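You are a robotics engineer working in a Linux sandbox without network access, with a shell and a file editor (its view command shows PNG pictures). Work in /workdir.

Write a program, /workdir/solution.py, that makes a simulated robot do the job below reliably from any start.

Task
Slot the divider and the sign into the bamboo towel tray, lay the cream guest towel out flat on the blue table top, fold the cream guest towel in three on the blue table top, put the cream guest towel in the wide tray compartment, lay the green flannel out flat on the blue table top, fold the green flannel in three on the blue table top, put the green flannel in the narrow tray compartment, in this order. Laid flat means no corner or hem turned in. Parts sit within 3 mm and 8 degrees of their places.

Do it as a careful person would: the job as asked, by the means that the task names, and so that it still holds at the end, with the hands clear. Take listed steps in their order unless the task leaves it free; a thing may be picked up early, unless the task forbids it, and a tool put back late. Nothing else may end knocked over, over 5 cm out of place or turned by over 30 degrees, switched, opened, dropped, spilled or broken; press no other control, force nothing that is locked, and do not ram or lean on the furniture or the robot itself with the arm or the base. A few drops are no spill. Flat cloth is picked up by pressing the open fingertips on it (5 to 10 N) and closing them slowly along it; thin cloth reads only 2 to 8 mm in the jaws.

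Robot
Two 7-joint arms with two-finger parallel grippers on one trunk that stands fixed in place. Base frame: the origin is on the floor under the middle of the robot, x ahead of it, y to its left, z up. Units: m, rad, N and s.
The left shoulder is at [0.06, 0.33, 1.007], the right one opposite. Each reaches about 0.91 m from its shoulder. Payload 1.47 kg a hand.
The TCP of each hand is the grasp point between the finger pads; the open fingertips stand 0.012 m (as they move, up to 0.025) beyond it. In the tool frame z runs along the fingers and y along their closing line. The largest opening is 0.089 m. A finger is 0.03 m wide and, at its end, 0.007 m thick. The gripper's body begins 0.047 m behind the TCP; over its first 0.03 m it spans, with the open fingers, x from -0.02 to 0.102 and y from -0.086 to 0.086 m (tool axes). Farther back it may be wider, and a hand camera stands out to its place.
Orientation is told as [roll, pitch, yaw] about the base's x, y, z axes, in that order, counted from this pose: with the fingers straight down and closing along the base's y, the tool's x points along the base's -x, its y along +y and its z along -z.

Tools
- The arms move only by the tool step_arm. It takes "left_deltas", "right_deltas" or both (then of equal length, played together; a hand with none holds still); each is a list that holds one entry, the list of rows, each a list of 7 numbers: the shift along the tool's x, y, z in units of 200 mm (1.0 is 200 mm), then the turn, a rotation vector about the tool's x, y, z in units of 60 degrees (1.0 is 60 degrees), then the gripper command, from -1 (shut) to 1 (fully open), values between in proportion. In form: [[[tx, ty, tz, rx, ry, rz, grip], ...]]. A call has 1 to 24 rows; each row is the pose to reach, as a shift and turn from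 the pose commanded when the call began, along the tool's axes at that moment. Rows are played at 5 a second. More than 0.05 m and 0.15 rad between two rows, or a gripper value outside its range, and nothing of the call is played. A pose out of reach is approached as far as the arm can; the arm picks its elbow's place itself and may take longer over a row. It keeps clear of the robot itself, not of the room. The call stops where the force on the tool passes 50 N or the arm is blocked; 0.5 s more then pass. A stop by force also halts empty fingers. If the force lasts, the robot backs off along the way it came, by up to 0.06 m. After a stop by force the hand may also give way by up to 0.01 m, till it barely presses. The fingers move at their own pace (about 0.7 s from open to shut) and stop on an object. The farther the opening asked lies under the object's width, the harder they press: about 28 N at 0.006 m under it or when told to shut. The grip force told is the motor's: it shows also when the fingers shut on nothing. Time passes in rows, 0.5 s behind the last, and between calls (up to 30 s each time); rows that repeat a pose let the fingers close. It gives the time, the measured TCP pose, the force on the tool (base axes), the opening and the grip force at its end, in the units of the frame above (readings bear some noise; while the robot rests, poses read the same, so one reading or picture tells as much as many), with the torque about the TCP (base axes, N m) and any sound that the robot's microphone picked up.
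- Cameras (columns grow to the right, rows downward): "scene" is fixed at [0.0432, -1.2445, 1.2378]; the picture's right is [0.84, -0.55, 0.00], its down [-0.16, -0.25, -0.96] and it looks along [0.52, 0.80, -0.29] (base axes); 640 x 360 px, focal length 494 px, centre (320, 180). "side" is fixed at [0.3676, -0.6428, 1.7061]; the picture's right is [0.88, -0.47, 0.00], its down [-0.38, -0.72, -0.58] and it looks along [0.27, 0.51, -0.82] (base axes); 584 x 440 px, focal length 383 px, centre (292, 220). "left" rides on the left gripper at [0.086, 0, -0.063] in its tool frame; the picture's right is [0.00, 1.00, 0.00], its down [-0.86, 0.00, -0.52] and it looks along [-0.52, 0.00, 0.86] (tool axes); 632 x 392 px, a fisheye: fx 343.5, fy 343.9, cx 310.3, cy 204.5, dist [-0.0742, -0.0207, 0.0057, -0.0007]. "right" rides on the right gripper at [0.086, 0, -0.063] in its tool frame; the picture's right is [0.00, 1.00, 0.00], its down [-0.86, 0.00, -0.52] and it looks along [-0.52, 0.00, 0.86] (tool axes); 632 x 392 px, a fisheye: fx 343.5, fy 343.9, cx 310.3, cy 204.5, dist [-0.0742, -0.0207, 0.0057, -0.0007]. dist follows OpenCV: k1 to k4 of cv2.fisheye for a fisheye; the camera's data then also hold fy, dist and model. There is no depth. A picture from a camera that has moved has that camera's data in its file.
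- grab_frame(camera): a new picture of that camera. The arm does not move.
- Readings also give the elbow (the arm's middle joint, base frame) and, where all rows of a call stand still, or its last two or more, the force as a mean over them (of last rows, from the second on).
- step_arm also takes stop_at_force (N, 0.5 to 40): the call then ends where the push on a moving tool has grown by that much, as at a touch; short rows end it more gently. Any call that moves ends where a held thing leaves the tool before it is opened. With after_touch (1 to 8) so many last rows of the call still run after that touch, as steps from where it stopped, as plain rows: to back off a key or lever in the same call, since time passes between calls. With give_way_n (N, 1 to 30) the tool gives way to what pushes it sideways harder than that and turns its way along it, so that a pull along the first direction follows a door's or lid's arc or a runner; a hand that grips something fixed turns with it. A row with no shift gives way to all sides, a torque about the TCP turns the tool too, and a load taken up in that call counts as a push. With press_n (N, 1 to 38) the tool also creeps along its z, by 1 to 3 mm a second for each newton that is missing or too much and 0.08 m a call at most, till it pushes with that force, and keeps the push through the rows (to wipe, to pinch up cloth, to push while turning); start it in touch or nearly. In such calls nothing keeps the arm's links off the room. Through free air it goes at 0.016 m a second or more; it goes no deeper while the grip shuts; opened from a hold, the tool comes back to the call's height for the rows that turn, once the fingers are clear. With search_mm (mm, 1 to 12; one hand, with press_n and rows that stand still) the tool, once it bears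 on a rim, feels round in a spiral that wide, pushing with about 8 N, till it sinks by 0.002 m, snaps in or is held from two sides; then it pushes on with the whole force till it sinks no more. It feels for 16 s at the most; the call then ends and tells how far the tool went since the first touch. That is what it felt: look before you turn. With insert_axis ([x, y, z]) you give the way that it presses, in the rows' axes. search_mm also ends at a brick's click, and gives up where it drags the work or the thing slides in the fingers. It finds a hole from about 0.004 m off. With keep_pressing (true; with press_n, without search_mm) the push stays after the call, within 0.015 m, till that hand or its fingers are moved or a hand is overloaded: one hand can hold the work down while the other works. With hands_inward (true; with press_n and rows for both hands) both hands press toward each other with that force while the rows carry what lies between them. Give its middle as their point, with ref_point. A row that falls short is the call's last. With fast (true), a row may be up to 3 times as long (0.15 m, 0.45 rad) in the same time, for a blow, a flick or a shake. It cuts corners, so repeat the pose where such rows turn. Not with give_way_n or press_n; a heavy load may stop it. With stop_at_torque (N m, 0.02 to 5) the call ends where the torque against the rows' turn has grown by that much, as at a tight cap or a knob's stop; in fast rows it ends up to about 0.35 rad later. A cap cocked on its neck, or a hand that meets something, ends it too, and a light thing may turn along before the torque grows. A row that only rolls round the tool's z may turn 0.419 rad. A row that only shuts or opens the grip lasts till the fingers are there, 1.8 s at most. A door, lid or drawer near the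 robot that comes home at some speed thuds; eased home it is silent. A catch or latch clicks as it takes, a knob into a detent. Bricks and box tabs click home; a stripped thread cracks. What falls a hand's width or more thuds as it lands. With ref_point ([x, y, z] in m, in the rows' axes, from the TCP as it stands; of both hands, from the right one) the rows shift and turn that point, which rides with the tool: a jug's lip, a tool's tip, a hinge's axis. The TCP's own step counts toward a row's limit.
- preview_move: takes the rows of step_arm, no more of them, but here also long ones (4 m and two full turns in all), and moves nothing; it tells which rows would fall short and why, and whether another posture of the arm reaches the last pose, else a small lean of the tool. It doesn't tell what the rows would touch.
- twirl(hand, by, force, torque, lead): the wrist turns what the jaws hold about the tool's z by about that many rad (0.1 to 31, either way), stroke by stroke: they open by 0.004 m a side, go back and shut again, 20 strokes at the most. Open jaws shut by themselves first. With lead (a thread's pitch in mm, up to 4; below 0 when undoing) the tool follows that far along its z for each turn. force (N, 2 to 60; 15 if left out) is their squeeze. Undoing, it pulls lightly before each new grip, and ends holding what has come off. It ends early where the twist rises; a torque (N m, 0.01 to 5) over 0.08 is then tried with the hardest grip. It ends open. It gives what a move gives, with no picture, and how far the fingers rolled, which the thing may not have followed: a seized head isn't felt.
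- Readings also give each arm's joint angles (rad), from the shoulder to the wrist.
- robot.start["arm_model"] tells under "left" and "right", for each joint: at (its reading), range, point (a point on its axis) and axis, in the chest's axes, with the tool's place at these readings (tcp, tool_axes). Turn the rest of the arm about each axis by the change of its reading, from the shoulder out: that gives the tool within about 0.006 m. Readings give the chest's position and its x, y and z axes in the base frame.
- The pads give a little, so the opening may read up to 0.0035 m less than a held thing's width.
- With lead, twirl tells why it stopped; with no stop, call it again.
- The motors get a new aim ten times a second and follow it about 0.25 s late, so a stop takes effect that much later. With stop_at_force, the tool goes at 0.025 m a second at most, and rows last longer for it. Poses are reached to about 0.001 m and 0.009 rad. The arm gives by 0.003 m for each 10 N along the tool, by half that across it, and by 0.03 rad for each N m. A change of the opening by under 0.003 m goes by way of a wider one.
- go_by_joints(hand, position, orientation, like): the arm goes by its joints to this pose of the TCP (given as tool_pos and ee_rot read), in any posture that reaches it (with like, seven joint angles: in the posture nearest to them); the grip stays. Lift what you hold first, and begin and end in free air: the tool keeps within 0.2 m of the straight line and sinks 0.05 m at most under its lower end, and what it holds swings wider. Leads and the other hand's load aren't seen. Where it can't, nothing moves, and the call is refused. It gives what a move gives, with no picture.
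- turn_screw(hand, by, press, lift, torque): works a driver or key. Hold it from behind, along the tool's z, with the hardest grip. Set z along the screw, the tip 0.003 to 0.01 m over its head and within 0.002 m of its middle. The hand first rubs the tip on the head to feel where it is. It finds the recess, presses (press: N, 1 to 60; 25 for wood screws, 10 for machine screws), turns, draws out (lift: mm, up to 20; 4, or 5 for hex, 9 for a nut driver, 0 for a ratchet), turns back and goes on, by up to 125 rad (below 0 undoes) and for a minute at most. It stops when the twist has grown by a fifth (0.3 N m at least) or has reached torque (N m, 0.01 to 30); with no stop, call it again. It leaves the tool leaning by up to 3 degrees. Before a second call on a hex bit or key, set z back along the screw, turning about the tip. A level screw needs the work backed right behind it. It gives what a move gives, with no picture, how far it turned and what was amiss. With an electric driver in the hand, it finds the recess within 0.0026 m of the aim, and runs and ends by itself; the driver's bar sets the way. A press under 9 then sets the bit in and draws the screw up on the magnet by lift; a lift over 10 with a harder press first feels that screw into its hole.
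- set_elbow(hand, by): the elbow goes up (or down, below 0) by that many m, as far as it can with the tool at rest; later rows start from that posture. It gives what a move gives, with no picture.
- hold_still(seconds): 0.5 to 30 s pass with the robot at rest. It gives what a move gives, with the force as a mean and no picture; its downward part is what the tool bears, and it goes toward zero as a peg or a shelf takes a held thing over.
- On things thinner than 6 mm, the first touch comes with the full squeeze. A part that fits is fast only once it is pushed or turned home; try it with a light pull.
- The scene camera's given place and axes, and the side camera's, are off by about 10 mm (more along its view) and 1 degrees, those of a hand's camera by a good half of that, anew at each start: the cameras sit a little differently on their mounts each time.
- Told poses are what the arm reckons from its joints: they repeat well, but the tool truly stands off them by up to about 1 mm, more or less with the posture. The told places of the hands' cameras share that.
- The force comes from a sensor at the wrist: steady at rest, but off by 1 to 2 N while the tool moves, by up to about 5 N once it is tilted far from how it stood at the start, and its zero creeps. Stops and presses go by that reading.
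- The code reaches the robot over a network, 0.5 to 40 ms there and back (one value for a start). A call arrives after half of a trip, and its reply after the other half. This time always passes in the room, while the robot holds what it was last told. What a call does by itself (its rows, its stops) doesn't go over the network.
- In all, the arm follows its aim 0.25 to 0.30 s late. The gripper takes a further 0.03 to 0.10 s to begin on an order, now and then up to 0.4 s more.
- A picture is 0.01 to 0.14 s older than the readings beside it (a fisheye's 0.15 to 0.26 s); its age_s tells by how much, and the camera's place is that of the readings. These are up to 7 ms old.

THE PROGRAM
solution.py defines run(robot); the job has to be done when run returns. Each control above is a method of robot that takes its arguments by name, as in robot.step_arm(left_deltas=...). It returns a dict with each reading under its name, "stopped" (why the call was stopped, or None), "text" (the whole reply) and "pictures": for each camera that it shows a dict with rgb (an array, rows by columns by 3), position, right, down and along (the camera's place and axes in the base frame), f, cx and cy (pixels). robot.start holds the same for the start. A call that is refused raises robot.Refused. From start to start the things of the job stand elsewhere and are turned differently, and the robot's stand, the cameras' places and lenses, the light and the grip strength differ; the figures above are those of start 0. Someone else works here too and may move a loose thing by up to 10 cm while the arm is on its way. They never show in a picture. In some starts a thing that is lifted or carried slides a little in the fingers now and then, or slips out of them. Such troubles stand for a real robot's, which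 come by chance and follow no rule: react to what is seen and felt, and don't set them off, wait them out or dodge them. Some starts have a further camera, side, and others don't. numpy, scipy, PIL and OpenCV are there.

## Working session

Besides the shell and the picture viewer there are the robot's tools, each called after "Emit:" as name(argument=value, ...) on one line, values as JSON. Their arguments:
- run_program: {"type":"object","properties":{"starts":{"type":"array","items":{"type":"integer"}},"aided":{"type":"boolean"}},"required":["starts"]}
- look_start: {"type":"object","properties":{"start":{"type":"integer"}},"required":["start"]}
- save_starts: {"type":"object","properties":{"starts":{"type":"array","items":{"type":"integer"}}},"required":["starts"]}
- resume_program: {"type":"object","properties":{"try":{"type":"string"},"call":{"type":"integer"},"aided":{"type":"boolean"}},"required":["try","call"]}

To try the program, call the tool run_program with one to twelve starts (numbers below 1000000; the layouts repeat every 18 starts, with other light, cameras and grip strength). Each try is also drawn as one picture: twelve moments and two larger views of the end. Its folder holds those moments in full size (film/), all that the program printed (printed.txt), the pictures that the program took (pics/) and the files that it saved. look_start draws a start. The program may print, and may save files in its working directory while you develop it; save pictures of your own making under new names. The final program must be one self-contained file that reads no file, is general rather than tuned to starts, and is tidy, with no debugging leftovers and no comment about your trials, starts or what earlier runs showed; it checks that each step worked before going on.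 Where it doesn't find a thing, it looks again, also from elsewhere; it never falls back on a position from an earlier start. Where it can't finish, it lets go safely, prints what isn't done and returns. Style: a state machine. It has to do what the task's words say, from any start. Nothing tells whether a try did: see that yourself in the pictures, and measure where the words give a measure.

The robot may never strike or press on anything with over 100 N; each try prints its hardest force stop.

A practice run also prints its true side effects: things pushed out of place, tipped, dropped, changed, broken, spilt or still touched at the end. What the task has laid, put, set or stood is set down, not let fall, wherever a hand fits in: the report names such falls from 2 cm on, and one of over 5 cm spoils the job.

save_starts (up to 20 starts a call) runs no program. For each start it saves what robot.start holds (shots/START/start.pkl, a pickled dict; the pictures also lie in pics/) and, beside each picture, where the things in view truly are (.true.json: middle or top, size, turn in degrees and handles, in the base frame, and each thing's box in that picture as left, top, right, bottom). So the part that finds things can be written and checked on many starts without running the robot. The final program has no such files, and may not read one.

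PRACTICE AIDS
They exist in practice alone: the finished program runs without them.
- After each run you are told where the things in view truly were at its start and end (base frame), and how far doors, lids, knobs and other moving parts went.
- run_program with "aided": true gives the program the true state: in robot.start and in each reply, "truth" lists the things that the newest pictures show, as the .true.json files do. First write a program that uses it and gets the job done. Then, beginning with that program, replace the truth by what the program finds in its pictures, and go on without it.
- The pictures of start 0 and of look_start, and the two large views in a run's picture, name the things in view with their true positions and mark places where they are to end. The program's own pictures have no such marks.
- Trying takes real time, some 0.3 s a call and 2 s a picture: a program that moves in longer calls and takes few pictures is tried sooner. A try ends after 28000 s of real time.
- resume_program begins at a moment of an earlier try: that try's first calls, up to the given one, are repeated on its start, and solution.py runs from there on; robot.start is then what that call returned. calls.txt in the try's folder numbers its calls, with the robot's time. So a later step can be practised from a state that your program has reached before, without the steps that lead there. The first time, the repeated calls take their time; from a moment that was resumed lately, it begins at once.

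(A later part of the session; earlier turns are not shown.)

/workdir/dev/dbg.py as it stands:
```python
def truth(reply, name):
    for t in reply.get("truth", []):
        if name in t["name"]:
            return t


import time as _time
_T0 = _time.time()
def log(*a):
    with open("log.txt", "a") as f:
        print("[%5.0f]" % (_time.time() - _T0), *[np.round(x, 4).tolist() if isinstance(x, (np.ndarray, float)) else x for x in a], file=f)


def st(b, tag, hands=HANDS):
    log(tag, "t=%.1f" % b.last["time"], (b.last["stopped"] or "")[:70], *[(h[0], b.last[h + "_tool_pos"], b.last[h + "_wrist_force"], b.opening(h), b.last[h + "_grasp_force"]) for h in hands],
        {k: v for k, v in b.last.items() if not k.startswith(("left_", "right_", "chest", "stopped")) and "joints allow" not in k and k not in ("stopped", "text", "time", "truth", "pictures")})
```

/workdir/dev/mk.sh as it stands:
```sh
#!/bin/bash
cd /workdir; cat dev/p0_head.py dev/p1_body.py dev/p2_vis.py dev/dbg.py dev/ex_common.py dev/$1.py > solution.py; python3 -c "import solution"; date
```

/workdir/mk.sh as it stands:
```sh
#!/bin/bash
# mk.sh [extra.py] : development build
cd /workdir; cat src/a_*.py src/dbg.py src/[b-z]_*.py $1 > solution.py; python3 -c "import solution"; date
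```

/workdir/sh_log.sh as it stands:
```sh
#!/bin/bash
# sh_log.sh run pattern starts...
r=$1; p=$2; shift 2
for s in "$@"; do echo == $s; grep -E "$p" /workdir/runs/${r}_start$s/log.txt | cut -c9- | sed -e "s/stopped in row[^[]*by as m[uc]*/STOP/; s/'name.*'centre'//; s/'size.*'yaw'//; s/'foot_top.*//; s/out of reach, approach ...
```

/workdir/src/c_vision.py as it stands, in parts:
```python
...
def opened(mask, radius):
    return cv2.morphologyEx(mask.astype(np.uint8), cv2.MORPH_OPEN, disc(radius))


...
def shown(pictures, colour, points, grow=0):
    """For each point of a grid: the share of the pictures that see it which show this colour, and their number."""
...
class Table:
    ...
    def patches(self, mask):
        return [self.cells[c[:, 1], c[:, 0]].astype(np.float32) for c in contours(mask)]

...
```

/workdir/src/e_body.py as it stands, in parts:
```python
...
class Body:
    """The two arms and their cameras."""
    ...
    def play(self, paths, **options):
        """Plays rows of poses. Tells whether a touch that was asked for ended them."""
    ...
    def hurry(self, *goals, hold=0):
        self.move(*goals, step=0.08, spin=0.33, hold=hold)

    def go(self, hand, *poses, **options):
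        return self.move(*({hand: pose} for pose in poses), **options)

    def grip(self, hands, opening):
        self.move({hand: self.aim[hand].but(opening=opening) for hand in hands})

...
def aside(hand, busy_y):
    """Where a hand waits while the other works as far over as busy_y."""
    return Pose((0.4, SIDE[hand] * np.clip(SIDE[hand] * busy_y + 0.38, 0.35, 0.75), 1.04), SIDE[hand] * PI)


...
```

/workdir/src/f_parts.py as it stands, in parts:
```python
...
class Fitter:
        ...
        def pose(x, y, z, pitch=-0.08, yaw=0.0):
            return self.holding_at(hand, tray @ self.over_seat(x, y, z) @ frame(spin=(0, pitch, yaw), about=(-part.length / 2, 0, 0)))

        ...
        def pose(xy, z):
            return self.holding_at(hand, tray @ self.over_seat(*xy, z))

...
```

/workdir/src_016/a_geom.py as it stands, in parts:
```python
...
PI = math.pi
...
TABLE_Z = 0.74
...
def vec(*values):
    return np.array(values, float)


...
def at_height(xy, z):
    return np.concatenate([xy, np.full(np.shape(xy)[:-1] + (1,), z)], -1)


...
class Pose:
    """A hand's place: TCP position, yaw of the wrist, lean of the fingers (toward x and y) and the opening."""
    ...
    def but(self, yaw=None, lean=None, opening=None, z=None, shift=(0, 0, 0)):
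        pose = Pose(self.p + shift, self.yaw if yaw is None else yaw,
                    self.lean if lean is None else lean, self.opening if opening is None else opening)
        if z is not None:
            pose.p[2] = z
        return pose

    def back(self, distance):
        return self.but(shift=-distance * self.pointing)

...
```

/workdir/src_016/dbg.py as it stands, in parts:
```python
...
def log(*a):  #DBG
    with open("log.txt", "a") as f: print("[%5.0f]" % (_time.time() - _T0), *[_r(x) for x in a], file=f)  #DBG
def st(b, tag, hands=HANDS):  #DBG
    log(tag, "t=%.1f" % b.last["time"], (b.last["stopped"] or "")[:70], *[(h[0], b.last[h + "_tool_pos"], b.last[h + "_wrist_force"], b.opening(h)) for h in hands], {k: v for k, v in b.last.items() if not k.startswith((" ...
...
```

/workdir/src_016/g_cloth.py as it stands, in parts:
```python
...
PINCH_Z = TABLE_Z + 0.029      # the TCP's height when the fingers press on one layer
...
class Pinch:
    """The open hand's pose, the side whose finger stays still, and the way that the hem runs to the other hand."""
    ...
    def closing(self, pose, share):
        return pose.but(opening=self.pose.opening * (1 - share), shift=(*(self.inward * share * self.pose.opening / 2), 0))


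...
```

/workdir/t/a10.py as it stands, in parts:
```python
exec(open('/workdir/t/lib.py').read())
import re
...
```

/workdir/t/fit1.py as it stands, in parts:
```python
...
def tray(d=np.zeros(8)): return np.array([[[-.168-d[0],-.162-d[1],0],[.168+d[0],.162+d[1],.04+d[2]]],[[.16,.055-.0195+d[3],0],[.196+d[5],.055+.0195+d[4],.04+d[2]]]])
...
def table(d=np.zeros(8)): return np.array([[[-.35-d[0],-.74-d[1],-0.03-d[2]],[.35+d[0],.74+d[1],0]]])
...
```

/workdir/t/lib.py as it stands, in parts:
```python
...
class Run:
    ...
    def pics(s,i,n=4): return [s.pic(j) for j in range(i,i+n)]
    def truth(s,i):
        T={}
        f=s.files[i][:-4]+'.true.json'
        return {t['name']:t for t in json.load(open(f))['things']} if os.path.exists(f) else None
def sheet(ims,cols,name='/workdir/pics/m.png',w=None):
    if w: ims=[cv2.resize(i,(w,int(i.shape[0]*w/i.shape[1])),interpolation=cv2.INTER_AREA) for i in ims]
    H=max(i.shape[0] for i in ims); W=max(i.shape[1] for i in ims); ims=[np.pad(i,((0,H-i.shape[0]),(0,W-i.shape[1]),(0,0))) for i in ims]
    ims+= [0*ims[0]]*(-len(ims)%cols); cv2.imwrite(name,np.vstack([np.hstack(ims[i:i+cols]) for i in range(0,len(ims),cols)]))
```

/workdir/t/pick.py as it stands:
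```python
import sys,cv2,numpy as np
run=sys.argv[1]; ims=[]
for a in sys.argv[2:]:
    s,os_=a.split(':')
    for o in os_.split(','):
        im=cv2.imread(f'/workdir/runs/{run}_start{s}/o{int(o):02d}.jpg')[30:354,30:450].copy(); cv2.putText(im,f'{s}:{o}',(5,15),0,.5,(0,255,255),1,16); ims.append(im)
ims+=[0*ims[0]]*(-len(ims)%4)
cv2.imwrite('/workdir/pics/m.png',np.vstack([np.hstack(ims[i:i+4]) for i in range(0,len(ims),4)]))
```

```bash
cd /workdir && python3 t/pick.py 017 65:27,28,30,31,35,36,39,40 57:23,24,25,9 && W=260 ./sh_log.sh 017 "pinch t|OBS|SETBACK" 65 | sed -n '48,100p' | cut -c1-260
```

```text
pinch t=843.5  ['l', [0.5369, 0.0992, 0.7688], [-0.4, 1.7, 6.9], 0.0063] ['r', [0.3103, 0.0949, 0.7679], [-0.1, 1.4, 7.0], 0.0067] 
OBS 24 0.3396 [0.4262, -0.0016] [0.35, 0.768, [[0.296, -0.036, 0.765], [0.295, 0.029, 0.75], [0.561, 0.038, 0.752], [0.56, -0.029, 0.768]]]
pinch t=860.3  ['r', [0.3491, -0.0022, 0.7733], [-3.0, -0.9, 11.0], 0.0111] 
SETBACK dropped for practice
OBS 25 0.2145 [0.5391, -0.2809] [0.25, 0.836, [[0.485, -0.21, 0.794], [0.538, -0.211, 0.782], [0.61, -0.288, 0.772], [0.623, -0.349, 0.781]]]
pinch t=898.7  ['r', [0.5358, -0.3085, 0.8007], [-1.0, 0.6, 7.3], 0.0128] 
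OBS 26 0.2774 [0.4707, -0.1085] [0.29, 0.797, [[0.39, -0.022, 0.749], [0.457, -0.019, 0.749], [0.562, -0.161, 0.743], [0.552, -0.187, 0.743]]]
pinch t=928.5  ['l', [0.4219, -0.0501, 0.7734], [-1.8, 0.9, 7.5], 0.0067] ['r', [0.5513, -0.1519, 0.7725], [0.3, 1.6, 7.1], 0.0084] 
OBS 27 0.5345 [0.3678, 0.0084] [0.54, 0.786, [[0.319, 0.144, 0.743], [0.407, 0.099, 0.743], [0.346, -0.118, 0.743], [0.278, -0.114, 0.745]]]
pinch t=956.9  ['l', [0.3474, 0.1153, 0.7687], [-1.9, 0.3, 7.8], 0.0076] ['r', [0.3144, -0.1005, 0.7694], [-0.4, -0.5, 1.3], 0.0] 
SETBACK a pinch missed the green flannel
OBS 28 0.5331 [0.373, 0.0052] [0.54, 0.787, [[0.328, 0.14, 0.743], [0.413, 0.1, 0.743], [0.347, -0.124, 0.743], [0.284, -0.119, 0.745]]]
pinch t=975.0  ['l', [0.3583, 0.1101, 0.7687], [-0.6, -2.0, 5.7], 0.0048] ['r', [0.3233, -0.1071, 0.77], [-0.6, -0.2, 1.1], 0.0] 
SETBACK a pinch missed the green flannel
OBS 29 0.5355 [0.3801, 0.0038] [0.54, 0.787, [[0.334, 0.139, 0.743], [0.42, 0.099, 0.743], [0.351, -0.128, 0.743], [0.293, -0.123, 0.745]]]
pinch t=992.8  ['l', [0.365, 0.1099, 0.7692], [-0.7, -0.8, 4.9], 0.0067] 
OBS 30 0.36 [0.4577, -0.0287] [0.37, 0.775, [[0.498, -0.178, 0.752], [0.461, 0.077, 0.761], [0.458, 0.091, 0.744], [0.451, 0.045, 0.775]]]
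pinch t=1013.0  ['l', [0.4948, 0.0643, 0.7709], [1.8, -0.1, 6.4], 0.0097] ['r', [0.4595, -0.162, 0.7684], [-0.4, -0.8, 6.2], 0.0] 
SETBACK a pinch missed the green flannel
OBS 31 0.3608 [0.449, -0.0299] [0.37, 0.775, [[0.482, -0.182, 0.746], [0.448, 0.078, 0.765], [0.439, 0.09, 0.744], [0.44, 0.042, 0.775]]]
pinch t=1031.3  ['l', [0.4791, 0.0644, 0.7703], [2.3, 0.1, 6.9], 0.008] ['r', [0.4477, -0.1619, 0.773], [-0.4, 0.1, 0.9], 0.0] 
SETBACK a pinch missed the green flannel
OBS 32 0.3581 [0.4359, -0.0305] [0.37, 0.775, [[0.473, -0.181, 0.746], [0.433, 0.078, 0.763], [0.422, 0.09, 0.743], [0.426, 0.041, 0.775]]]
pinch t=1049.3  ['l', [0.4632, 0.0654, 0.771], [2.2, -0.3, 6.6], 0.0088] ['r', [0.4366, -0.1617, 0.7681], [0.8, -0.2, 5.0], 0.0] 
SETBACK a pinch missed the green flannel
OBS 33 0.3607 [0.426, -0.0308] [0.37, 0.775, [[0.466, -0.18, 0.747], [0.421, 0.078, 0.766], [0.402, 0.087, 0.743], [0.417, 0.038, 0.775]]]
pinch t=1070.2  ['l', [0.447, -0.1495, 0.7683], [0.2, -2.2, 7.0], 0.0061] 
OBS 34 0.4552 [0.465, 0.0169] [0.47, 0.783, [[0.488, -0.138, 0.762], [0.358, 0.066, 0.743], [0.523, 0.146, 0.743], [0.374, 0.011, 0.743]]]
pinch t=1094.9  ['l', [0.3994, 0.0624, 0.7682], [-1.7, -0.9, 8.4], 0.0053] ['r', [0.4658, -0.1192, 0.7721], [-1.7, -1.0, 6.8], 0.008] 
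OBS 35 0.8124 [0.4339, -0.0119] [0.81, 0.778, [[0.363, -0.131, 0.755], [0.329, 0.125, 0.778], [0.568, 0.094, 0.743], [0.503, -0.166, 0.744]]]
pinch t=1127.8  ['l', [0.5313, 0.0777, 0.7684], [2.1, -0.3, 7.1], 0.0071] ['r', [0.4726, -0.1389, 0.7709], [-0.3, 0.0, 1.0], 0.0] 
SETBACK a pinch missed the green flannel
OBS 36 0.8079 [0.4342, -0.0124] [0.8, 0.779, [[0.36, -0.13, 0.759], [0.346, 0.128, 0.779], [0.565, 0.093, 0.743], [0.507, -0.164, 0.744]]]
pinch t=1147.1  ['l', [0.5263, 0.0791, 0.769], [2.2, -0.7, 7.4], 0.0067] ['r', [0.4773, -0.1373, 0.7683], [-0.9, -0.2, 2.6], 0.0] 
SETBACK a pinch missed the green flannel
OBS 37 0.8022 [0.4345, -0.0128] [0.8, 0.768, [[0.358, -0.129, 0.764], [0.38, 0.126, 0.757], [0.563, 0.095, 0.743], [0.508, -0.163, 0.744]]]
pinch t=1167.4  ['l', [0.5257, 0.0812, 0.7687], [2.3, -0.4, 6.9], 0.0076] ['r', [0.4778, -0.1369, 0.7698], [-0.8, -0.3, 1.2], 0.0] 
SETBACK a pinch missed the green flannel
OBS 38 0.7998 [0.4338, -0.013] [0.8, 0.768, [[0.358, -0.129, 0.766], [0.38, 0.126, 0.757], [0.561, 0.096, 0.743], [0.51, -0.162, 0.744]]]
pinch t=1187.9  ['l', [0.5245, 0.0814, 0.7689], [2.2, -1.0, 6.9], 0.0076] ['r', [0.4785, -0.1356, 0.7679], [0.6, -1.0, 6.5], 0.0] 
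SETBACK a pinch missed the green flannel
OBS 39 0.7923 [0.4328, -0.0128] [0.79, 0.768, [[0.358, -0.129, 0.767], [0.379, 0.126, 0.757], [0.558, 0.097, 0.743], [0.509, -0.161, 0.743]]]
pinch t=1210.7  ['l', [0.5225, 0.0837, 0.7686], [1.3, -0.5, 7.5], 0.008] ['r', [0.4756, -0.1346, 0.7686], [-0.2, -0.3, 2.1], 0.0] 
SETBACK a pinch missed the green flannel
OBS 40 0.7893 [0.4325, -0.0129] [0.79, 0.768, [[0.358, -0.129, 0.767], [0.379, 0.126, 0.757], [0.556, 0.098, 0.743], [0.509, -0.16, 0.743]]]
pinch t=1233.5  ['l', [0.5204, 0.0845, 0.7689], [2.2, -0.6, 7.3], 0.0067] ['r', [0.4772, -0.1344, 0.7686], [1.1, 0.2, 6.0], 0.0063] 
OBS 41 1.0096 [0.4317, 0.0019] [1.0, 0.751, [[0.569, -0.126, 0.746], [0.553, 0.142, 0.75], [0.293, 0.133, 0.747], [0.306, -0.133, 0.751]]]
pinch t=1262.9  ['r', [0.5487, -0.0915, 0.7679], [-1.0, -1.4, 6.9], 0.0063] ['l', [0.3272, -0.1009, 0.7682], [0.3, -2.4, 7.5], 0.0076] 
OBS 42 0.7173 [0.4293, 0.0416] [0.71, 0.757, [[0.567, 0.025, 0.753], [0.556, 0.14, 0.75], [0.291, 0.129, 0.747], [0.299, 0.017, 0.754]]]
pinch t=1278.7  ['l', [0.5378, 0.1019, 0.7681], [-0.8, 1.6, 6.9], 0.0061] ['r', [0.3099, 0.0957, 0.768], [-0.7, 0.9, 7.2], 0.0067] 
OBS 43 0.3707 [0.4313, -0.0051] [0.37, 0.764, [[0.567, 0.028, 0.753], [0.563, -0.035, 0.763], [0.297, -0.041, 0.762], [0.301, 0.02, 0.753]]]
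pinch t=1294.9  ['r', [0.3522, -0.0042, 0.7725], [-2.5, 0.3, 16.0], 0.0141] 
OBS 44 0.2932 [0.5075, -0.4799] [0.34, 0.78, [[0.643, -0.456, 0.765], [0.636, -0.518, 0.753], [0.382, -0.517, 0.758], [0.387, -0.462, 0.757]]]
```

View /workdir/pics/m.png

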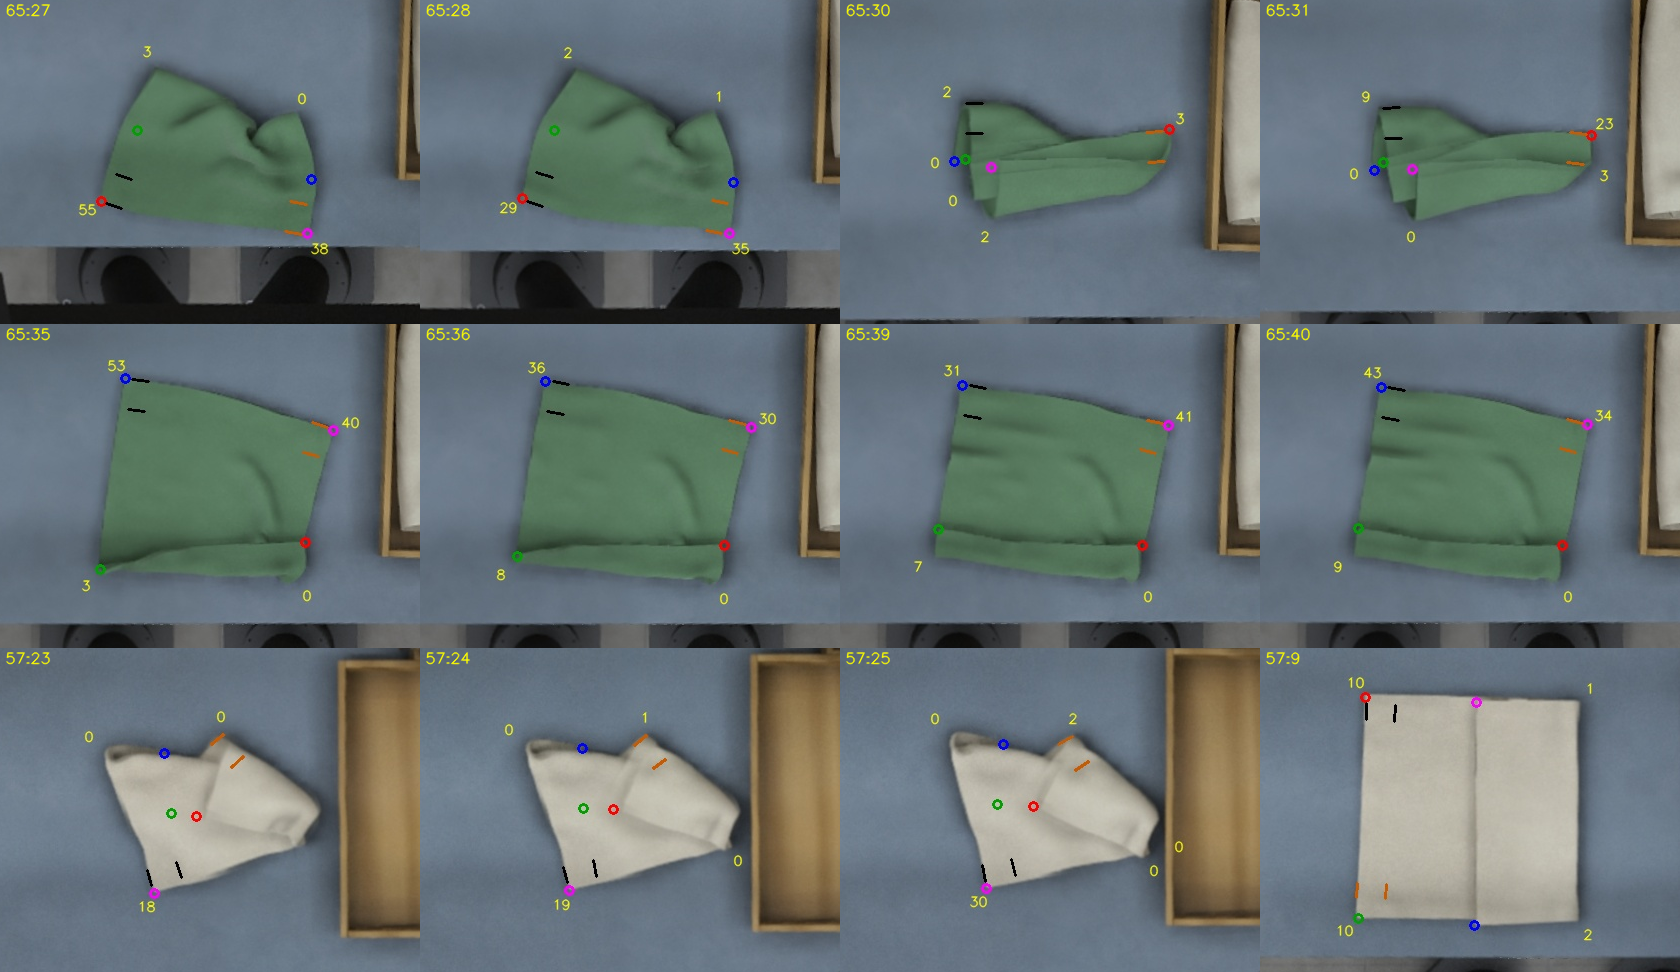

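```bash
cd /workdir && cat > t/miss.py <<'E'
import re,glob,sys,numpy as np
rows=[]
for d in sorted(glob.glob('/workdir/runs/0*')):
    r=int(d.split('/')[-1][:3])
    if r<int(sys.argv[1]): continue
    try: L=open(d+'/log.txt').read().split('\n')
    except: continue
    state=''; zero={}
    for l in L:
        m=re.search(r'STATE (\w+) (\w+)',l)
        if m: state=m.group(1)+' '+m.group(2)
        m=re.search(r'\] (pinch|over|dragged|closed|laid) t=([\d.]+)',l)
        if m:
            for h,p,f,o in re.findall(r"\['([lr])', (\[.*?\]), (\[.*?\]), ([\d.e-]+)\]",l):
                p,f,o=eval(p),eval(f),float(o)
                if m.group(1)=='pinch': rows.append((d.split('/')[-1],state,float(m.group(2)),h,p[2],f,o,zero.get(h)))
                elif m.group(1) in('over','laid'): zero[h]=f
print(len(rows),'pinches')
for r in rows:
    if r[6]<0.001: print(r)
import collections
for lo in range(0,1400,200):
    s=[r for r in rows if lo<=r[2]<lo+200]; print(lo,len(s),sum(r[6]<.001 for r in s), np.round(np.percentile([r[7][2] for r in s if r[7]] or [0],[5,50,95]),1))
E
python3 t/miss.py 11; sed -n 1,5p runs/017_start65/calls.txt | cut -c1-400; ls runs/017_start65 | head -70 | tr '\n' ' '
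```

```text
819 pinches
('013_start11', 'SPREAD cream', 286.1, 'r', 0.7682, [1.6, -0.1, 5.7], 0.0, [0.0, 0.1, 1.7])
('015_start20', 'SPREAD green', 427.1, 'r', 0.7751, [-1.2, -0.9, 7.0], 0.0, [0.0, 0.3, 0.9])
('015_start22', 'SPREAD green', 363.7, 'l', 0.7694, [1.3, -0.4, 5.7], 0.0, [-0.2, 0.2, 0.9])
('015_start27', 'SPREAD cream', 214.2, 'l', 0.769, [-0.5, -0.7, 2.1], 0.0, [0.2, -0.7, 0.7])
('015_start27', 'DRAG_OUT green', 369.1, 'l', 0.7701, [-0.3, -1.0, 1.3], 0.0, [0.0, -1.0, 2.5])
('015_start28', 'DRAG_OUT green', 364.4, 'l', 0.7685, [-1.3, -1.3, 6.6], 0.0, [-0.3, -0.3, 2.1])
('017_start55', 'DRAG_OUT green', 640.5, 'l', 0.7727, [0.4, 0.3, 0.9], 0.0, [1.0, 0.2, 2.4])
('017_start57', 'SPREAD cream', 846.6, 'l', 0.7704, [-0.6, 1.2, 6.5], 0.0, [0.1, -0.5, 0.4])
('017_start57', 'SPREAD cream', 869.7, 'l', 0.7702, [-1.4, 0.9, 7.7], 0.0, [0.1, -0.5, 0.4])
('017_start65', 'SPREAD green', 956.9, 'r', 0.7694, [-0.4, -0.5, 1.3], 0.0, [-0.2, 0.3, 2.2])
('017_start65', 'SPREAD green', 975.0, 'r', 0.77, [-0.6, -0.2, 1.1], 0.0, [-0.2, 0.3, 2.2])
('017_start65', 'SPREAD green', 1013.0, 'r', 0.7684, [-0.4, -0.8, 6.2], 0.0, [-0.2, 0.3, 2.2])
('017_start65', 'SPREAD green', 1031.3, 'r', 0.773, [-0.4, 0.1, 0.9], 0.0, [-0.2, 0.3, 2.2])
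('017_start65', 'SPREAD green', 1049.3, 'r', 0.7681, [0.8, -0.2, 5.0], 0.0, [-0.2, 0.3, 2.2])
('017_start65', 'SPREAD green', 1127.8, 'r', 0.7709, [-0.3, 0.0, 1.0], 0.0, [0.5, 1.5, 6.1])
('017_start65', 'SPREAD green', 1147.1, 'r', 0.7683, [-0.9, -0.2, 2.6], 0.0, [0.5, 1.5, 6.1])
('017_start65', 'SPREAD green', 1167.4, 'r', 0.7698, [-0.8, -0.3, 1.2], 0.0, [0.5, 1.5, 6.1])
('017_start65', 'SPREAD green', 1187.9, 'r', 0.7679, [0.6, -1.0, 6.5], 0.0, [0.5, 1.5, 6.1])
('017_start65', 'SPREAD green', 1210.7, 'r', 0.7686, [-0.2, -0.3, 2.1], 0.0, [0.5, 1.5, 6.1])
0 74 0 [0.4 2.  9.7]
200 326 5 [-0.1  1.   4.3]
400 224 1 [-0.1  1.2  4.5]
600 66 1 [0.  1.4 7.9]
800 53 4 [-0.   1.2  3.8]
1000 50 7 [-0.   1.6  6.1]
1200 26 1 [0.  1.8 5.8]
1 5.1 s go_by_joints
2 9.3 s go_by_joints
3 10.9 s step_arm
4 10.9 s grab_frame
5 11.0 s grab_frame
calls.txt film film.png keep.json log.txt o01.jpg o02.jpg o03.jpg o04.jpg o05.jpg o06.jpg o07.jpg o08.jpg o09.jpg o10.jpg o11.jpg o12.jpg o13.jpg o14.jpg o15.jpg o16.jpg o17.jpg o18.jpg o19.jpg o20.jpg o21.jpg o22.jpg o23.jpg o24.jpg o25.jpg o26.jpg o27.jpg o28.jpg o29.jpg o30.jpg o31.jpg o32.jpg o33.jpg o34.jpg o35.jpg o36.jpg o37.jpg o38.jpg o39.jpg o40.jpg o41.jpg o42.jpg o43.jpg o44.jpg pics printed.txt solution.py 
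```

```bash
cd /workdir; W=220 ./sh_log.sh 017 "\] (over|dragged|closed|laid)" 65 | cut -c1-220 | tail -32
```

```text
closed t=92.8  ['r', [0.5744, 0.2028, 0.8066], [0.6, 0.1, 0.4], 0.08] 
closed t=204.8  ['r', [0.6067, -0.2654, 0.7765], [0.8, -0.1, 1.2], 0.0239] 
closed t=220.9  ['l', [0.51, 0.0352, 0.9369], [1.5, 0.1, -3.0], 0.08] 
closed t=251.4  ['r', [0.5459, -0.0008, 0.8057], [1.0, 0.1, 0.3], 0.08] 
dragged t=338.4  ['l', [0.4687, -0.1351, 0.7776], [0.2, 0.1, 0.4], 0.0063] 
laid t=372.1  ['l', [0.3345, 0.2215, 0.7749], [0.0, -0.3, 0.2], 0.0036] ['r', [0.335, -0.1529, 0.775], [-0.1, -0.2, 0.5], 0.008] 
laid t=396.3  ['l', [0.335, 0.2236, 0.7753], [0.4, -0.1, -0.1], 0.0061] ['r', [0.3347, -0.1536, 0.7759], [0.0, -0.2, 0.4], 0.0061] 
over t=411.8  ['l', [0.3384, 0.0535, 0.7798], [0.2, 0.1, 1.6], 0.0061] ['r', [0.5702, 0.0555, 0.7792], [-0.2, 0.6, 2.5], 0.0036] 
over t=428.0  ['l', [0.5683, -0.0004, 0.7868], [0.5, -0.6, 1.6], 0.0044] ['r', [0.3325, 0.002, 0.7854], [0.1, 0.1, 1.0], 0.0044] 
dragged t=485.6  ['l', [0.4669, -0.14, 0.7793], [-0.7, 1.8, 9.6], 0.008] 
laid t=526.9  ['l', [0.3351, 0.1074, 0.7778], [1.3, -0.2, 7.0], 0.0076] ['r', [0.3331, -0.1082, 0.776], [0.5, 0.5, 5.7], 0.0063] 
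laid t=567.5  ['l', [0.332, 0.1942, 0.7764], [-0.1, -0.4, 0.8], 0.0063] ['r', [0.332, -0.1516, 0.7764], [0.1, 0.0, 2.2], 0.0063] 
laid t=599.0  ['l', [0.333, 0.1193, 0.7751], [0.3, -1.3, -0.2], 0.0061] ['r', [0.3342, -0.1217, 0.7767], [0.1, 0.1, 0.3], 0.0061] 
laid t=630.0  ['l', [0.3338, 0.2325, 0.7755], [0.1, -1.1, 0.7], 0.0061] ['r', [0.3345, -0.1543, 0.7742], [-0.2, 0.3, 3.0], 0.0044] 
over t=650.6  ['l', [0.3265, 0.0561, 0.7795], [1.5, 0.3, 0.9], 0.0061] ['r', [0.5609, 0.057, 0.7792], [-1.4, -0.6, 1.0], 0.0044] 
over t=667.4  ['l', [0.5622, 0.0108, 0.785], [-0.3, -0.5, 0.9], 0.0061] ['r', [0.3248, 0.0026, 0.7846], [0.2, -0.5, 1.3], 0.0061] 
laid in t=700.8  ['r', [0.4289, -0.3249, 0.7886], [-0.4, -0.3, 0.4], 0.0092] 
dragged t=732.6  ['l', [0.4701, -0.1354, 0.7782], [0.1, -0.8, 0.1], 0.0044] 
laid t=758.1  ['l', [0.334, 0.1025, 0.775], [0.4, -0.6, 0.1], 0.0063] ['r', [0.3344, -0.1033, 0.7763], [0.5, -0.1, 3.9], 0.0071] 
laid t=790.3  ['l', [0.3344, 0.1024, 0.7757], [0.4, -0.5, 0.7], 0.008] ['r', [0.334, -0.1037, 0.7771], [-0.4, 0.3, 0.6], 0.0084] 
laid t=815.9  ['l', [0.3329, 0.1189, 0.7752], [0.5, -0.8, 0.2], 0.0036] ['r', [0.3335, -0.1207, 0.7753], [-0.5, -0.8, 3.8], 0.004] 
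over t=831.8  ['l', [0.3182, -0.0034, 0.7798], [1.2, -0.4, 2.4], 0.0063] ['r', [0.5441, -0.0037, 0.7792], [-0.8, 0.1, 2.0], 0.0044] 
over t=846.8  ['l', [0.5395, -0.0005, 0.7856], [-0.3, -0.2, 1.2], 0.0036] ['r', [0.314, -0.0072, 0.785], [0.1, 0.0, 0.8], 0.0063] 
dragged t=909.0  ['r', [0.4703, -0.1337, 0.782], [-0.8, 3.0, 11.2], 0.0111] 
laid t=942.1  ['l', [0.3355, 0.1017, 0.7751], [0.9, -1.3, 1.7], 0.004] ['r', [0.334, -0.1022, 0.7759], [-0.2, 0.3, 2.2], 0.0071] 
dragged t=999.8  ['l', [0.4707, -0.1344, 0.7769], [0.9, 0.3, 1.2], 0.0044] 
dragged t=1078.3  ['l', [0.47, -0.1337, 0.7741], [0.0, -0.1, 0.0], 0.0036] 
laid t=1108.0  ['l', [0.3354, 0.1141, 0.7755], [0.4, -2.7, 0.2], 0.0048] ['r', [0.3362, -0.1122, 0.7776], [0.5, 1.5, 6.1], 0.0071] 
laid t=1245.3  ['l', [0.3321, 0.1098, 0.7747], [1.3, -0.6, 2.2], 0.0048] ['r', [0.3352, -0.1104, 0.7764], [-0.6, -0.1, 4.7], 0.004] 
over t=1266.8  ['l', [0.3238, -0.0108, 0.7777], [0.7, 0.2, 0.5], 0.0063] ['r', [0.5457, -0.0048, 0.7793], [-1.1, 0.0, 2.8], 0.0044] 
over t=1282.2  ['l', [0.5408, 0.0024, 0.7852], [-0.1, -0.2, 0.7], 0.0057] ['r', [0.3132, -0.0063, 0.786], [-0.2, -0.1, 1.3], 0.0057] 
laid in t=1314.7  ['r', [0.431, -0.4863, 0.7897], [-0.5, -0.1, 0.6], 0.0111] 
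```

```bash
cd /workdir && awk '$2>398 && $2<410' runs/017_start65/calls.txt | tr '\n' ';'; grep "OBS 6 " runs/017_start65/log.txt; cat > x/press.py <<'E'
def run(robot):
    b = Body(robot); h = "right"
    for k, n in enumerate([3, 4, 5, 6, 7, 8, 9, 10, 12, 15]):
        p = Pinch(Pose((0.40 + 0.06 * (k % 3), -0.12 + 0.08 * (k // 3), PINCH_Z), -PI / 2, opening=0.038), vec(-1, 0))
        b.hurry({h: p.pose.but(z=TABLE_Z + 0.16), "left": aside("left", 0.1)}, {h: p.pose.back(0.025), "left": aside("left", 0.1)})
        st(b, "above", [h])
        b.play({h: [b.aim[h]] * n}, press_n=7); st(b, "pressed %d" % n, [h]); log(b.last["text"][:900] if k == 4 else b.last.get(h + "_mean force"))
        b.play({h: [p.closing(b.aim[h], s) for s in np.r_[0, 0, np.linspace(0, 1, 7), 1]]}, press_n=7); st(b, "  shut", [h])
        b.grip([h], 0.04); b.go(h, b.aim[h].back(0.05))
    p = Pose((0.45, 0.30, PINCH_Z), PI, opening=0.038); h = "left"
    b.hurry({h: p.but(z=TABLE_Z + 0.16), "right": aside("right", 0)})
    for n in range(4, 22):
        b.go(h, p.back(0.025), hold=1)
        b.play({h: [b.aim[h]] * n}, press_n=7); st(b, "bare %d" % n, [h])
E
./mk.sh x/press.py
```

```text
259 398.4 s step_arm;260 400.7 s step_arm;261 400.7 s grab_frame;262 400.8 s grab_frame;263 402.3 s step_arm;264 402.3 s grab_frame;265 402.4 s grab_frame;266 405.0 s step_arm;267 405.9 s step_arm;268 408.5 s step_arm;[  793] OBS 6 0.9955 [0.4538, 0.0365] [1.0, 0.749, [[0.587, 0.246, 0.744], [0.311, 0.241, 0.743], [0.312, -0.17, 0.743], [0.584, -0.172, 0.743]]]
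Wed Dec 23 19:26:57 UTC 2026
```

Emit:
resume_program(try="017_start65", call=265, aided=true)

```text
start 65: the program ran to its end; ended at 567 s after 87 calls; force stops 0; side effects: none; picture: runs/018_start65/film.png
truly, at the start (base frame, m): dark divider middle [0.552, -0.02, 0.762], turned 20.0 degrees; towel sign middle [0.574, 0.202, 0.78], turned -59.0 degrees; cream guest towel middle [0.615, 0.402, 0.763], its own corners [[0.618, 0.483, 0.743], [0.547, 0.405, 0.743], [0.56, 0.265, 0.743], [0.617, 0.485, 0.78]], 23% lying open; blue table top top [0.62, 0.0, 0.74], turned -90.0 degrees; wide tray compartment top [0.515, -0.308, 0.746], turned -90.0 degrees; green flannel middle [0.407, 0.434, 0.763], its own corners [[0.451, 0.443, 0.746], [0.446, 0.347, 0.746], [0.384, 0.33, 0.746], [0.453, 0.518, 0.752]], 30% lying open; narrow tray compartment top [0.515, -0.469, 0.746], turned -90.0 degrees; bamboo towel tray middle [0.529, -0.375, 0.76], turned -90.0 degrees; towel tray leaflet middle [0.829, 0.05, 0.873], turned -98.0 degrees
truly, at the end (base frame, m): dark divider middle [0.511, -0.4, 0.768], turned -90.0 degrees; towel sign middle [0.693, -0.319, 0.786], turned -90.0 degrees; cream guest towel middle [0.413, 0.037, 0.744], its own corners [[0.551, 0.232, 0.744], [0.279, 0.246, 0.743], [0.283, -0.166, 0.743], [0.559, -0.165, 0.743]], 94% lying open; blue table top top [0.62, 0.0, 0.74], turned -90.0 degrees; wide tray compartment top [0.512, -0.307, 0.746], turned -90.0 degrees; green flannel middle [0.438, 0.616, 0.758], its own corners [[0.502, 0.548, 0.743], [0.489, 0.523, 0.777], [0.413, 0.536, 0.747], [0.488, 0.693, 0.75]], 29% lying open; narrow tray compartment top [0.512, -0.468, 0.746], turned -90.0 degrees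; bamboo towel tray middle [0.526, -0.375, 0.76], turned -90.0 degrees; towel tray leaflet middle [0.829, 0.05, 0.873], turned -98.0 degrees
```

```bash
cd /workdir; cut -c9-1100 runs/018_start65/log.txt
```

```text
above t=404.7  ['r', [0.3995, -0.119, 0.7938], [-0.1, -0.5, 0.5], 0.038] 
pressed 3 t=405.8  ['r', [0.3994, -0.1192, 0.7852], [0.1, -0.3, 0.2], 0.038] 
[0.1, -0.16, 0.19]
  shut t=408.4  ['r', [0.3804, -0.1188, 0.7729], [0.2, -0.3, 0.4], 0.0] 
above t=411.9  ['r', [0.4604, -0.12, 0.7941], [-0.2, -0.3, 0.3], 0.0384] 
pressed 4 t=413.2  ['r', [0.4606, -0.1196, 0.7822], [0.0, -0.4, 0.2], 0.0384] 
[0.09, -0.1, 0.18]
  shut t=415.8  ['r', [0.4413, -0.12, 0.7688], [-0.4, -0.1, 1.2], 0.0] 
above t=419.3  ['r', [0.5205, -0.1196, 0.7941], [-0.1, -0.5, 0.4], 0.0376] 
pressed 5 t=420.9  ['r', [0.5195, -0.1196, 0.7795], [-0.2, -0.2, 0.3], 0.0376] 
[0.1, -0.21, 0.25]
  shut t=423.4  ['r', [0.5031, -0.1194, 0.7683], [2.0, -0.7, 6.7], 0.004] 
above t=427.5  ['r', [0.3977, -0.0398, 0.7905], [-0.2, -0.3, 0.4], 0.038] 
pressed 6 t=429.3  ['r', [0.3982, -0.0401, 0.7743], [0.1, -0.2, 0.4], 0.038] 
[0.02, -0.12, 0.21]
  shut t=431.8  ['r', [0.3815, -0.0394, 0.7678], [1.1, -0.9, 8.3], 0.0061] 
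above t=436.1  ['r', [0.4573, -0.0405, 0.7906], [0.2, -0.4, 0.3], 0.038] 
pressed 7 t=438.1  ['r', [0.4571, -0.0403, 0.7705], [0.0, -0.3, 0.1], 0.038] 
time: 438.1
l_pos: [0.3998, 0.4794, 1.0396]
rot: [0.002, 0.004, 3.138]
st_force: [0.3, -0.3, 0.0]
n force: [0.37, -0.27, 0.1]
torque: [0.04, 0.04, 0.0]
ning: 0.0888
sp_force: 0.1
nt angles: [-1.904, 1.175, 2.192, 2.107, -0.89, 1.834, 0.424]
ow: [0.0161, 0.588, 1.148]
ol_pos: [0.4571, -0.0403, 0.7705]
_rot: [-0.005, -0.005, -1.573]
ist_force: [0.0, -0.3, 0.1]
an force: [0.08, -0.14, 0.24]
_torque: [0.05, -0.01, 0.0]
ening: 0.038
asp_force: 0.0
int angles: [-0.468, 0.915, 1.208, 2.068, -1.068, 1.009, -0.244]
bow: [0.2999, -0.3961, 1.171]
ints allow a turn about the tool's z of: [4.712, -2.793]
sition: [0.0, -0.0, 1.007]
es: [[1.0, 0.0, 0.0], [0.0, 1.0, 0.0], [0.0, 0.0, 1.0]]
  shut t=440.6  ['r', [0.4405, -0.0398, 0.7682], [1.9, -0.9, 6.5], 0.0063] 
above t=445.2  ['r', [0.518, -0.0412, 0.7897], [0.1, -0.4, 0.2], 0.0376] 
pressed 8 t=447.3  ['r', [0.518, -0.0405, 0.7682], [-0.6, -0.9, 3.9], 0.038] 
[-0.05, -0.3, 0.76]
  shut t=449.9  ['r', [0.5001, -0.0395, 0.7684], [1.9, -0.1, 6.9], 0.0071] 
above t=454.1  ['r', [0.3975, 0.0394, 0.7919], [-0.6, 0.0, -0.1], 0.0384] 
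pressed 9 t=456.5  ['r', [0.3982, 0.0389, 0.7679], [-0.7, -1.1, 4.4], 0.0384] 
[-0.09, -0.32, 0.98]
  shut t=459.0  ['r', [0.3811, 0.0395, 0.7683], [1.7, 0.0, 5.5], 0.0044] 
above t=463.0  ['r', [0.4585, 0.0381, 0.7901], [0.1, -0.1, 0.2], 0.038] 
pressed 10 t=465.6  ['r', [0.458, 0.0391, 0.7675], [-0.8, -1.8, 7.1], 0.0384] 
[-0.18, -0.56, 1.98]
  shut t=468.1  ['r', [0.4411, 0.0393, 0.7681], [2.0, -0.1, 6.4], 0.0067] 
above t=472.6  ['r', [0.518, 0.0402, 0.7901], [0.0, -0.5, 0.4], 0.038] 
pressed 12 t=475.5  ['r', [0.5177, 0.0404, 0.7676], [-0.9, -1.3, 7.1], 0.0384] 
[-0.29, -0.61, 2.87]
  shut t=478.1  ['r', [0.5004, 0.0406, 0.7686], [1.4, -0.2, 6.3], 0.0053] 
above t=483.0  ['r', [0.3994, 0.1183, 0.79], [-0.2, -0.3, 0.2], 0.038] 
pressed 15 t=486.5  ['r', [0.3995, 0.119, 0.7677], [-0.9, -0.8, 6.1], 0.038] 
[-0.35, -0.83, 3.46]
  shut t=489.6  ['r', [0.3808, 0.1197, 0.7685], [0.3, -1.4, 7.2], 0.0044] 
bare 4 t=498.0  ['l', [0.4499, 0.2995, 0.7823], [0.2, -0.4, 0.3], 0.0376] 
bare 5 t=500.5  ['l', [0.4503, 0.2997, 0.7793], [0.2, -0.4, 0.2], 0.0376] 
bare 6 t=503.1  ['l', [0.4495, 0.3, 0.777], [0.0, -0.3, 0.2], 0.0376] 
bare 7 t=506.1  ['l', [0.4501, 0.2998, 0.7741], [0.1, -0.1, 0.1], 0.0376] 
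bare 8 t=509.1  ['l', [0.4494, 0.3002, 0.7699], [0.2, 0.1, -0.2], 0.0376] 
bare 9 t=512.4  ['l', [0.4499, 0.3001, 0.7681], [0.4, -0.3, 0.2], 0.0376] 
bare 10 t=515.9  ['l', [0.4496, 0.2995, 0.7649], [0.4, -0.1, -0.1], 0.0376] 
bare 11 t=519.6  ['l', [0.45, 0.2998, 0.7643], [-2.1, 1.0, 6.1], 0.038] 
bare 12 t=523.5  ['l', [0.45, 0.2999, 0.7642], [-3.6, 0.3, 8.1], 0.038] 
bare 13 t=527.5  ['l', [0.4496, 0.2998, 0.7644], [-2.4, 1.0, 5.2], 0.0376] 
bare 14 t=531.8  ['l', [0.4499, 0.3005, 0.7643], [-2.1, 0.9, 6.2], 0.038] 
bare 15 t=536.3  ['l', [0.4498, 0.2997, 0.7643], [-2.4, 1.1, 6.0], 0.038] 
bare 16 t=541.0  ['l', [0.4497, 0.3007, 0.7645], [-2.7, 1.0, 8.5], 0.038] 
bare 17 t=545.9  ['l', [0.4497, 0.2995, 0.7642], [-1.6, 1.2, 5.7], 0.038] 
bare 18 t=551.0  ['l', [0.4504, 0.3, 0.7644], [-2.8, 1.5, 6.2], 0.038] 
bare 19 t=556.2  ['l', [0.4491, 0.3, 0.7642], [-1.6, 1.1, 6.3], 0.038] 
bare 20 t=561.7  ['l', [0.45, 0.2997, 0.7642], [-2.3, 1.1, 6.1], 0.038] 
bare 21 t=567.4  ['l', [0.4499, 0.3, 0.764], [-2.0, 0.9, 6.1], 0.038] 
```

```bash
cd /workdir
cat > t/heap.py <<'E'
exec(open('/workdir/t/lib.py').read())
ims=[]
for name in ('017_start55','017_start57','017_start60'):
    R=Run(name); o=R.k['obs']
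    i={'017_start55':lambda:o[21]['shot']-4,'017_start57':lambda:len(R.files)-4,'017_start60':lambda:o[23]['shot']-4}[name]()
    P=R.pics(i); print(name,R.tray[:2,3],R.truth(i) and R.truth(i).get('green flannel'))
    for z in (0.003,0.02,0.04,0.06,0.08):
        sh=shown(P,'green',at_height(R.table.cells,TABLE_Z+z))[0]; pt=R.table.patches(opened(sh>0.6,1))
        print(z,[(round(cv2.contourArea(p),4),p.mean(0)) for p in pt[:1]])
    ims+=[p.rgb[...,::-1] for p in P]
sheet(ims,4,w=440)
E
python3 t/heap.py
```

```text
017_start55 [ 0.56208464 -0.62673532] None
0.003 [(0.0073, array([ 0.6708064, -0.4758065], dtype=float32))]
0.02 [(0.0088, array([ 0.6685819 , -0.47343284], dtype=float32))]
0.04 [(0.0104, array([ 0.6653521 , -0.47049284], dtype=float32))]
0.06 [(0.0107, array([ 0.6556427 , -0.46635714], dtype=float32))]
0.08 [(0.008, array([ 0.6492856 , -0.46285722], dtype=float32))]
017_start57 [ 0.56623758 -0.22438559] None
0.003 [(0.0008, array([ 0.6459999 , -0.11699998], dtype=float32))]
0.02 [(0.0035, array([ 0.6352999 , -0.10879998], dtype=float32))]
0.04 [(0.0071, array([ 0.6310252, -0.1025   ], dtype=float32))]
0.06 [(0.0104, array([ 0.6384668 , -0.09613334], dtype=float32))]
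0.08 [(0.0091, array([ 0.635547  , -0.09661763], dtype=float32))]
017_start60 [ 0.45906586 -0.72271864] None
0.003 [(0.006, array([ 0.5435246, -0.5975409], dtype=float32))]
0.02 [(0.0074, array([ 0.5431539, -0.5938462], dtype=float32))]
0.04 [(0.0094, array([ 0.5424658 , -0.58986306], dtype=float32))]
0.06 [(0.0105, array([ 0.53901404, -0.589014  ], dtype=float32))]
0.08 [(0.0079, array([ 0.5357143, -0.5921429], dtype=float32))]
```

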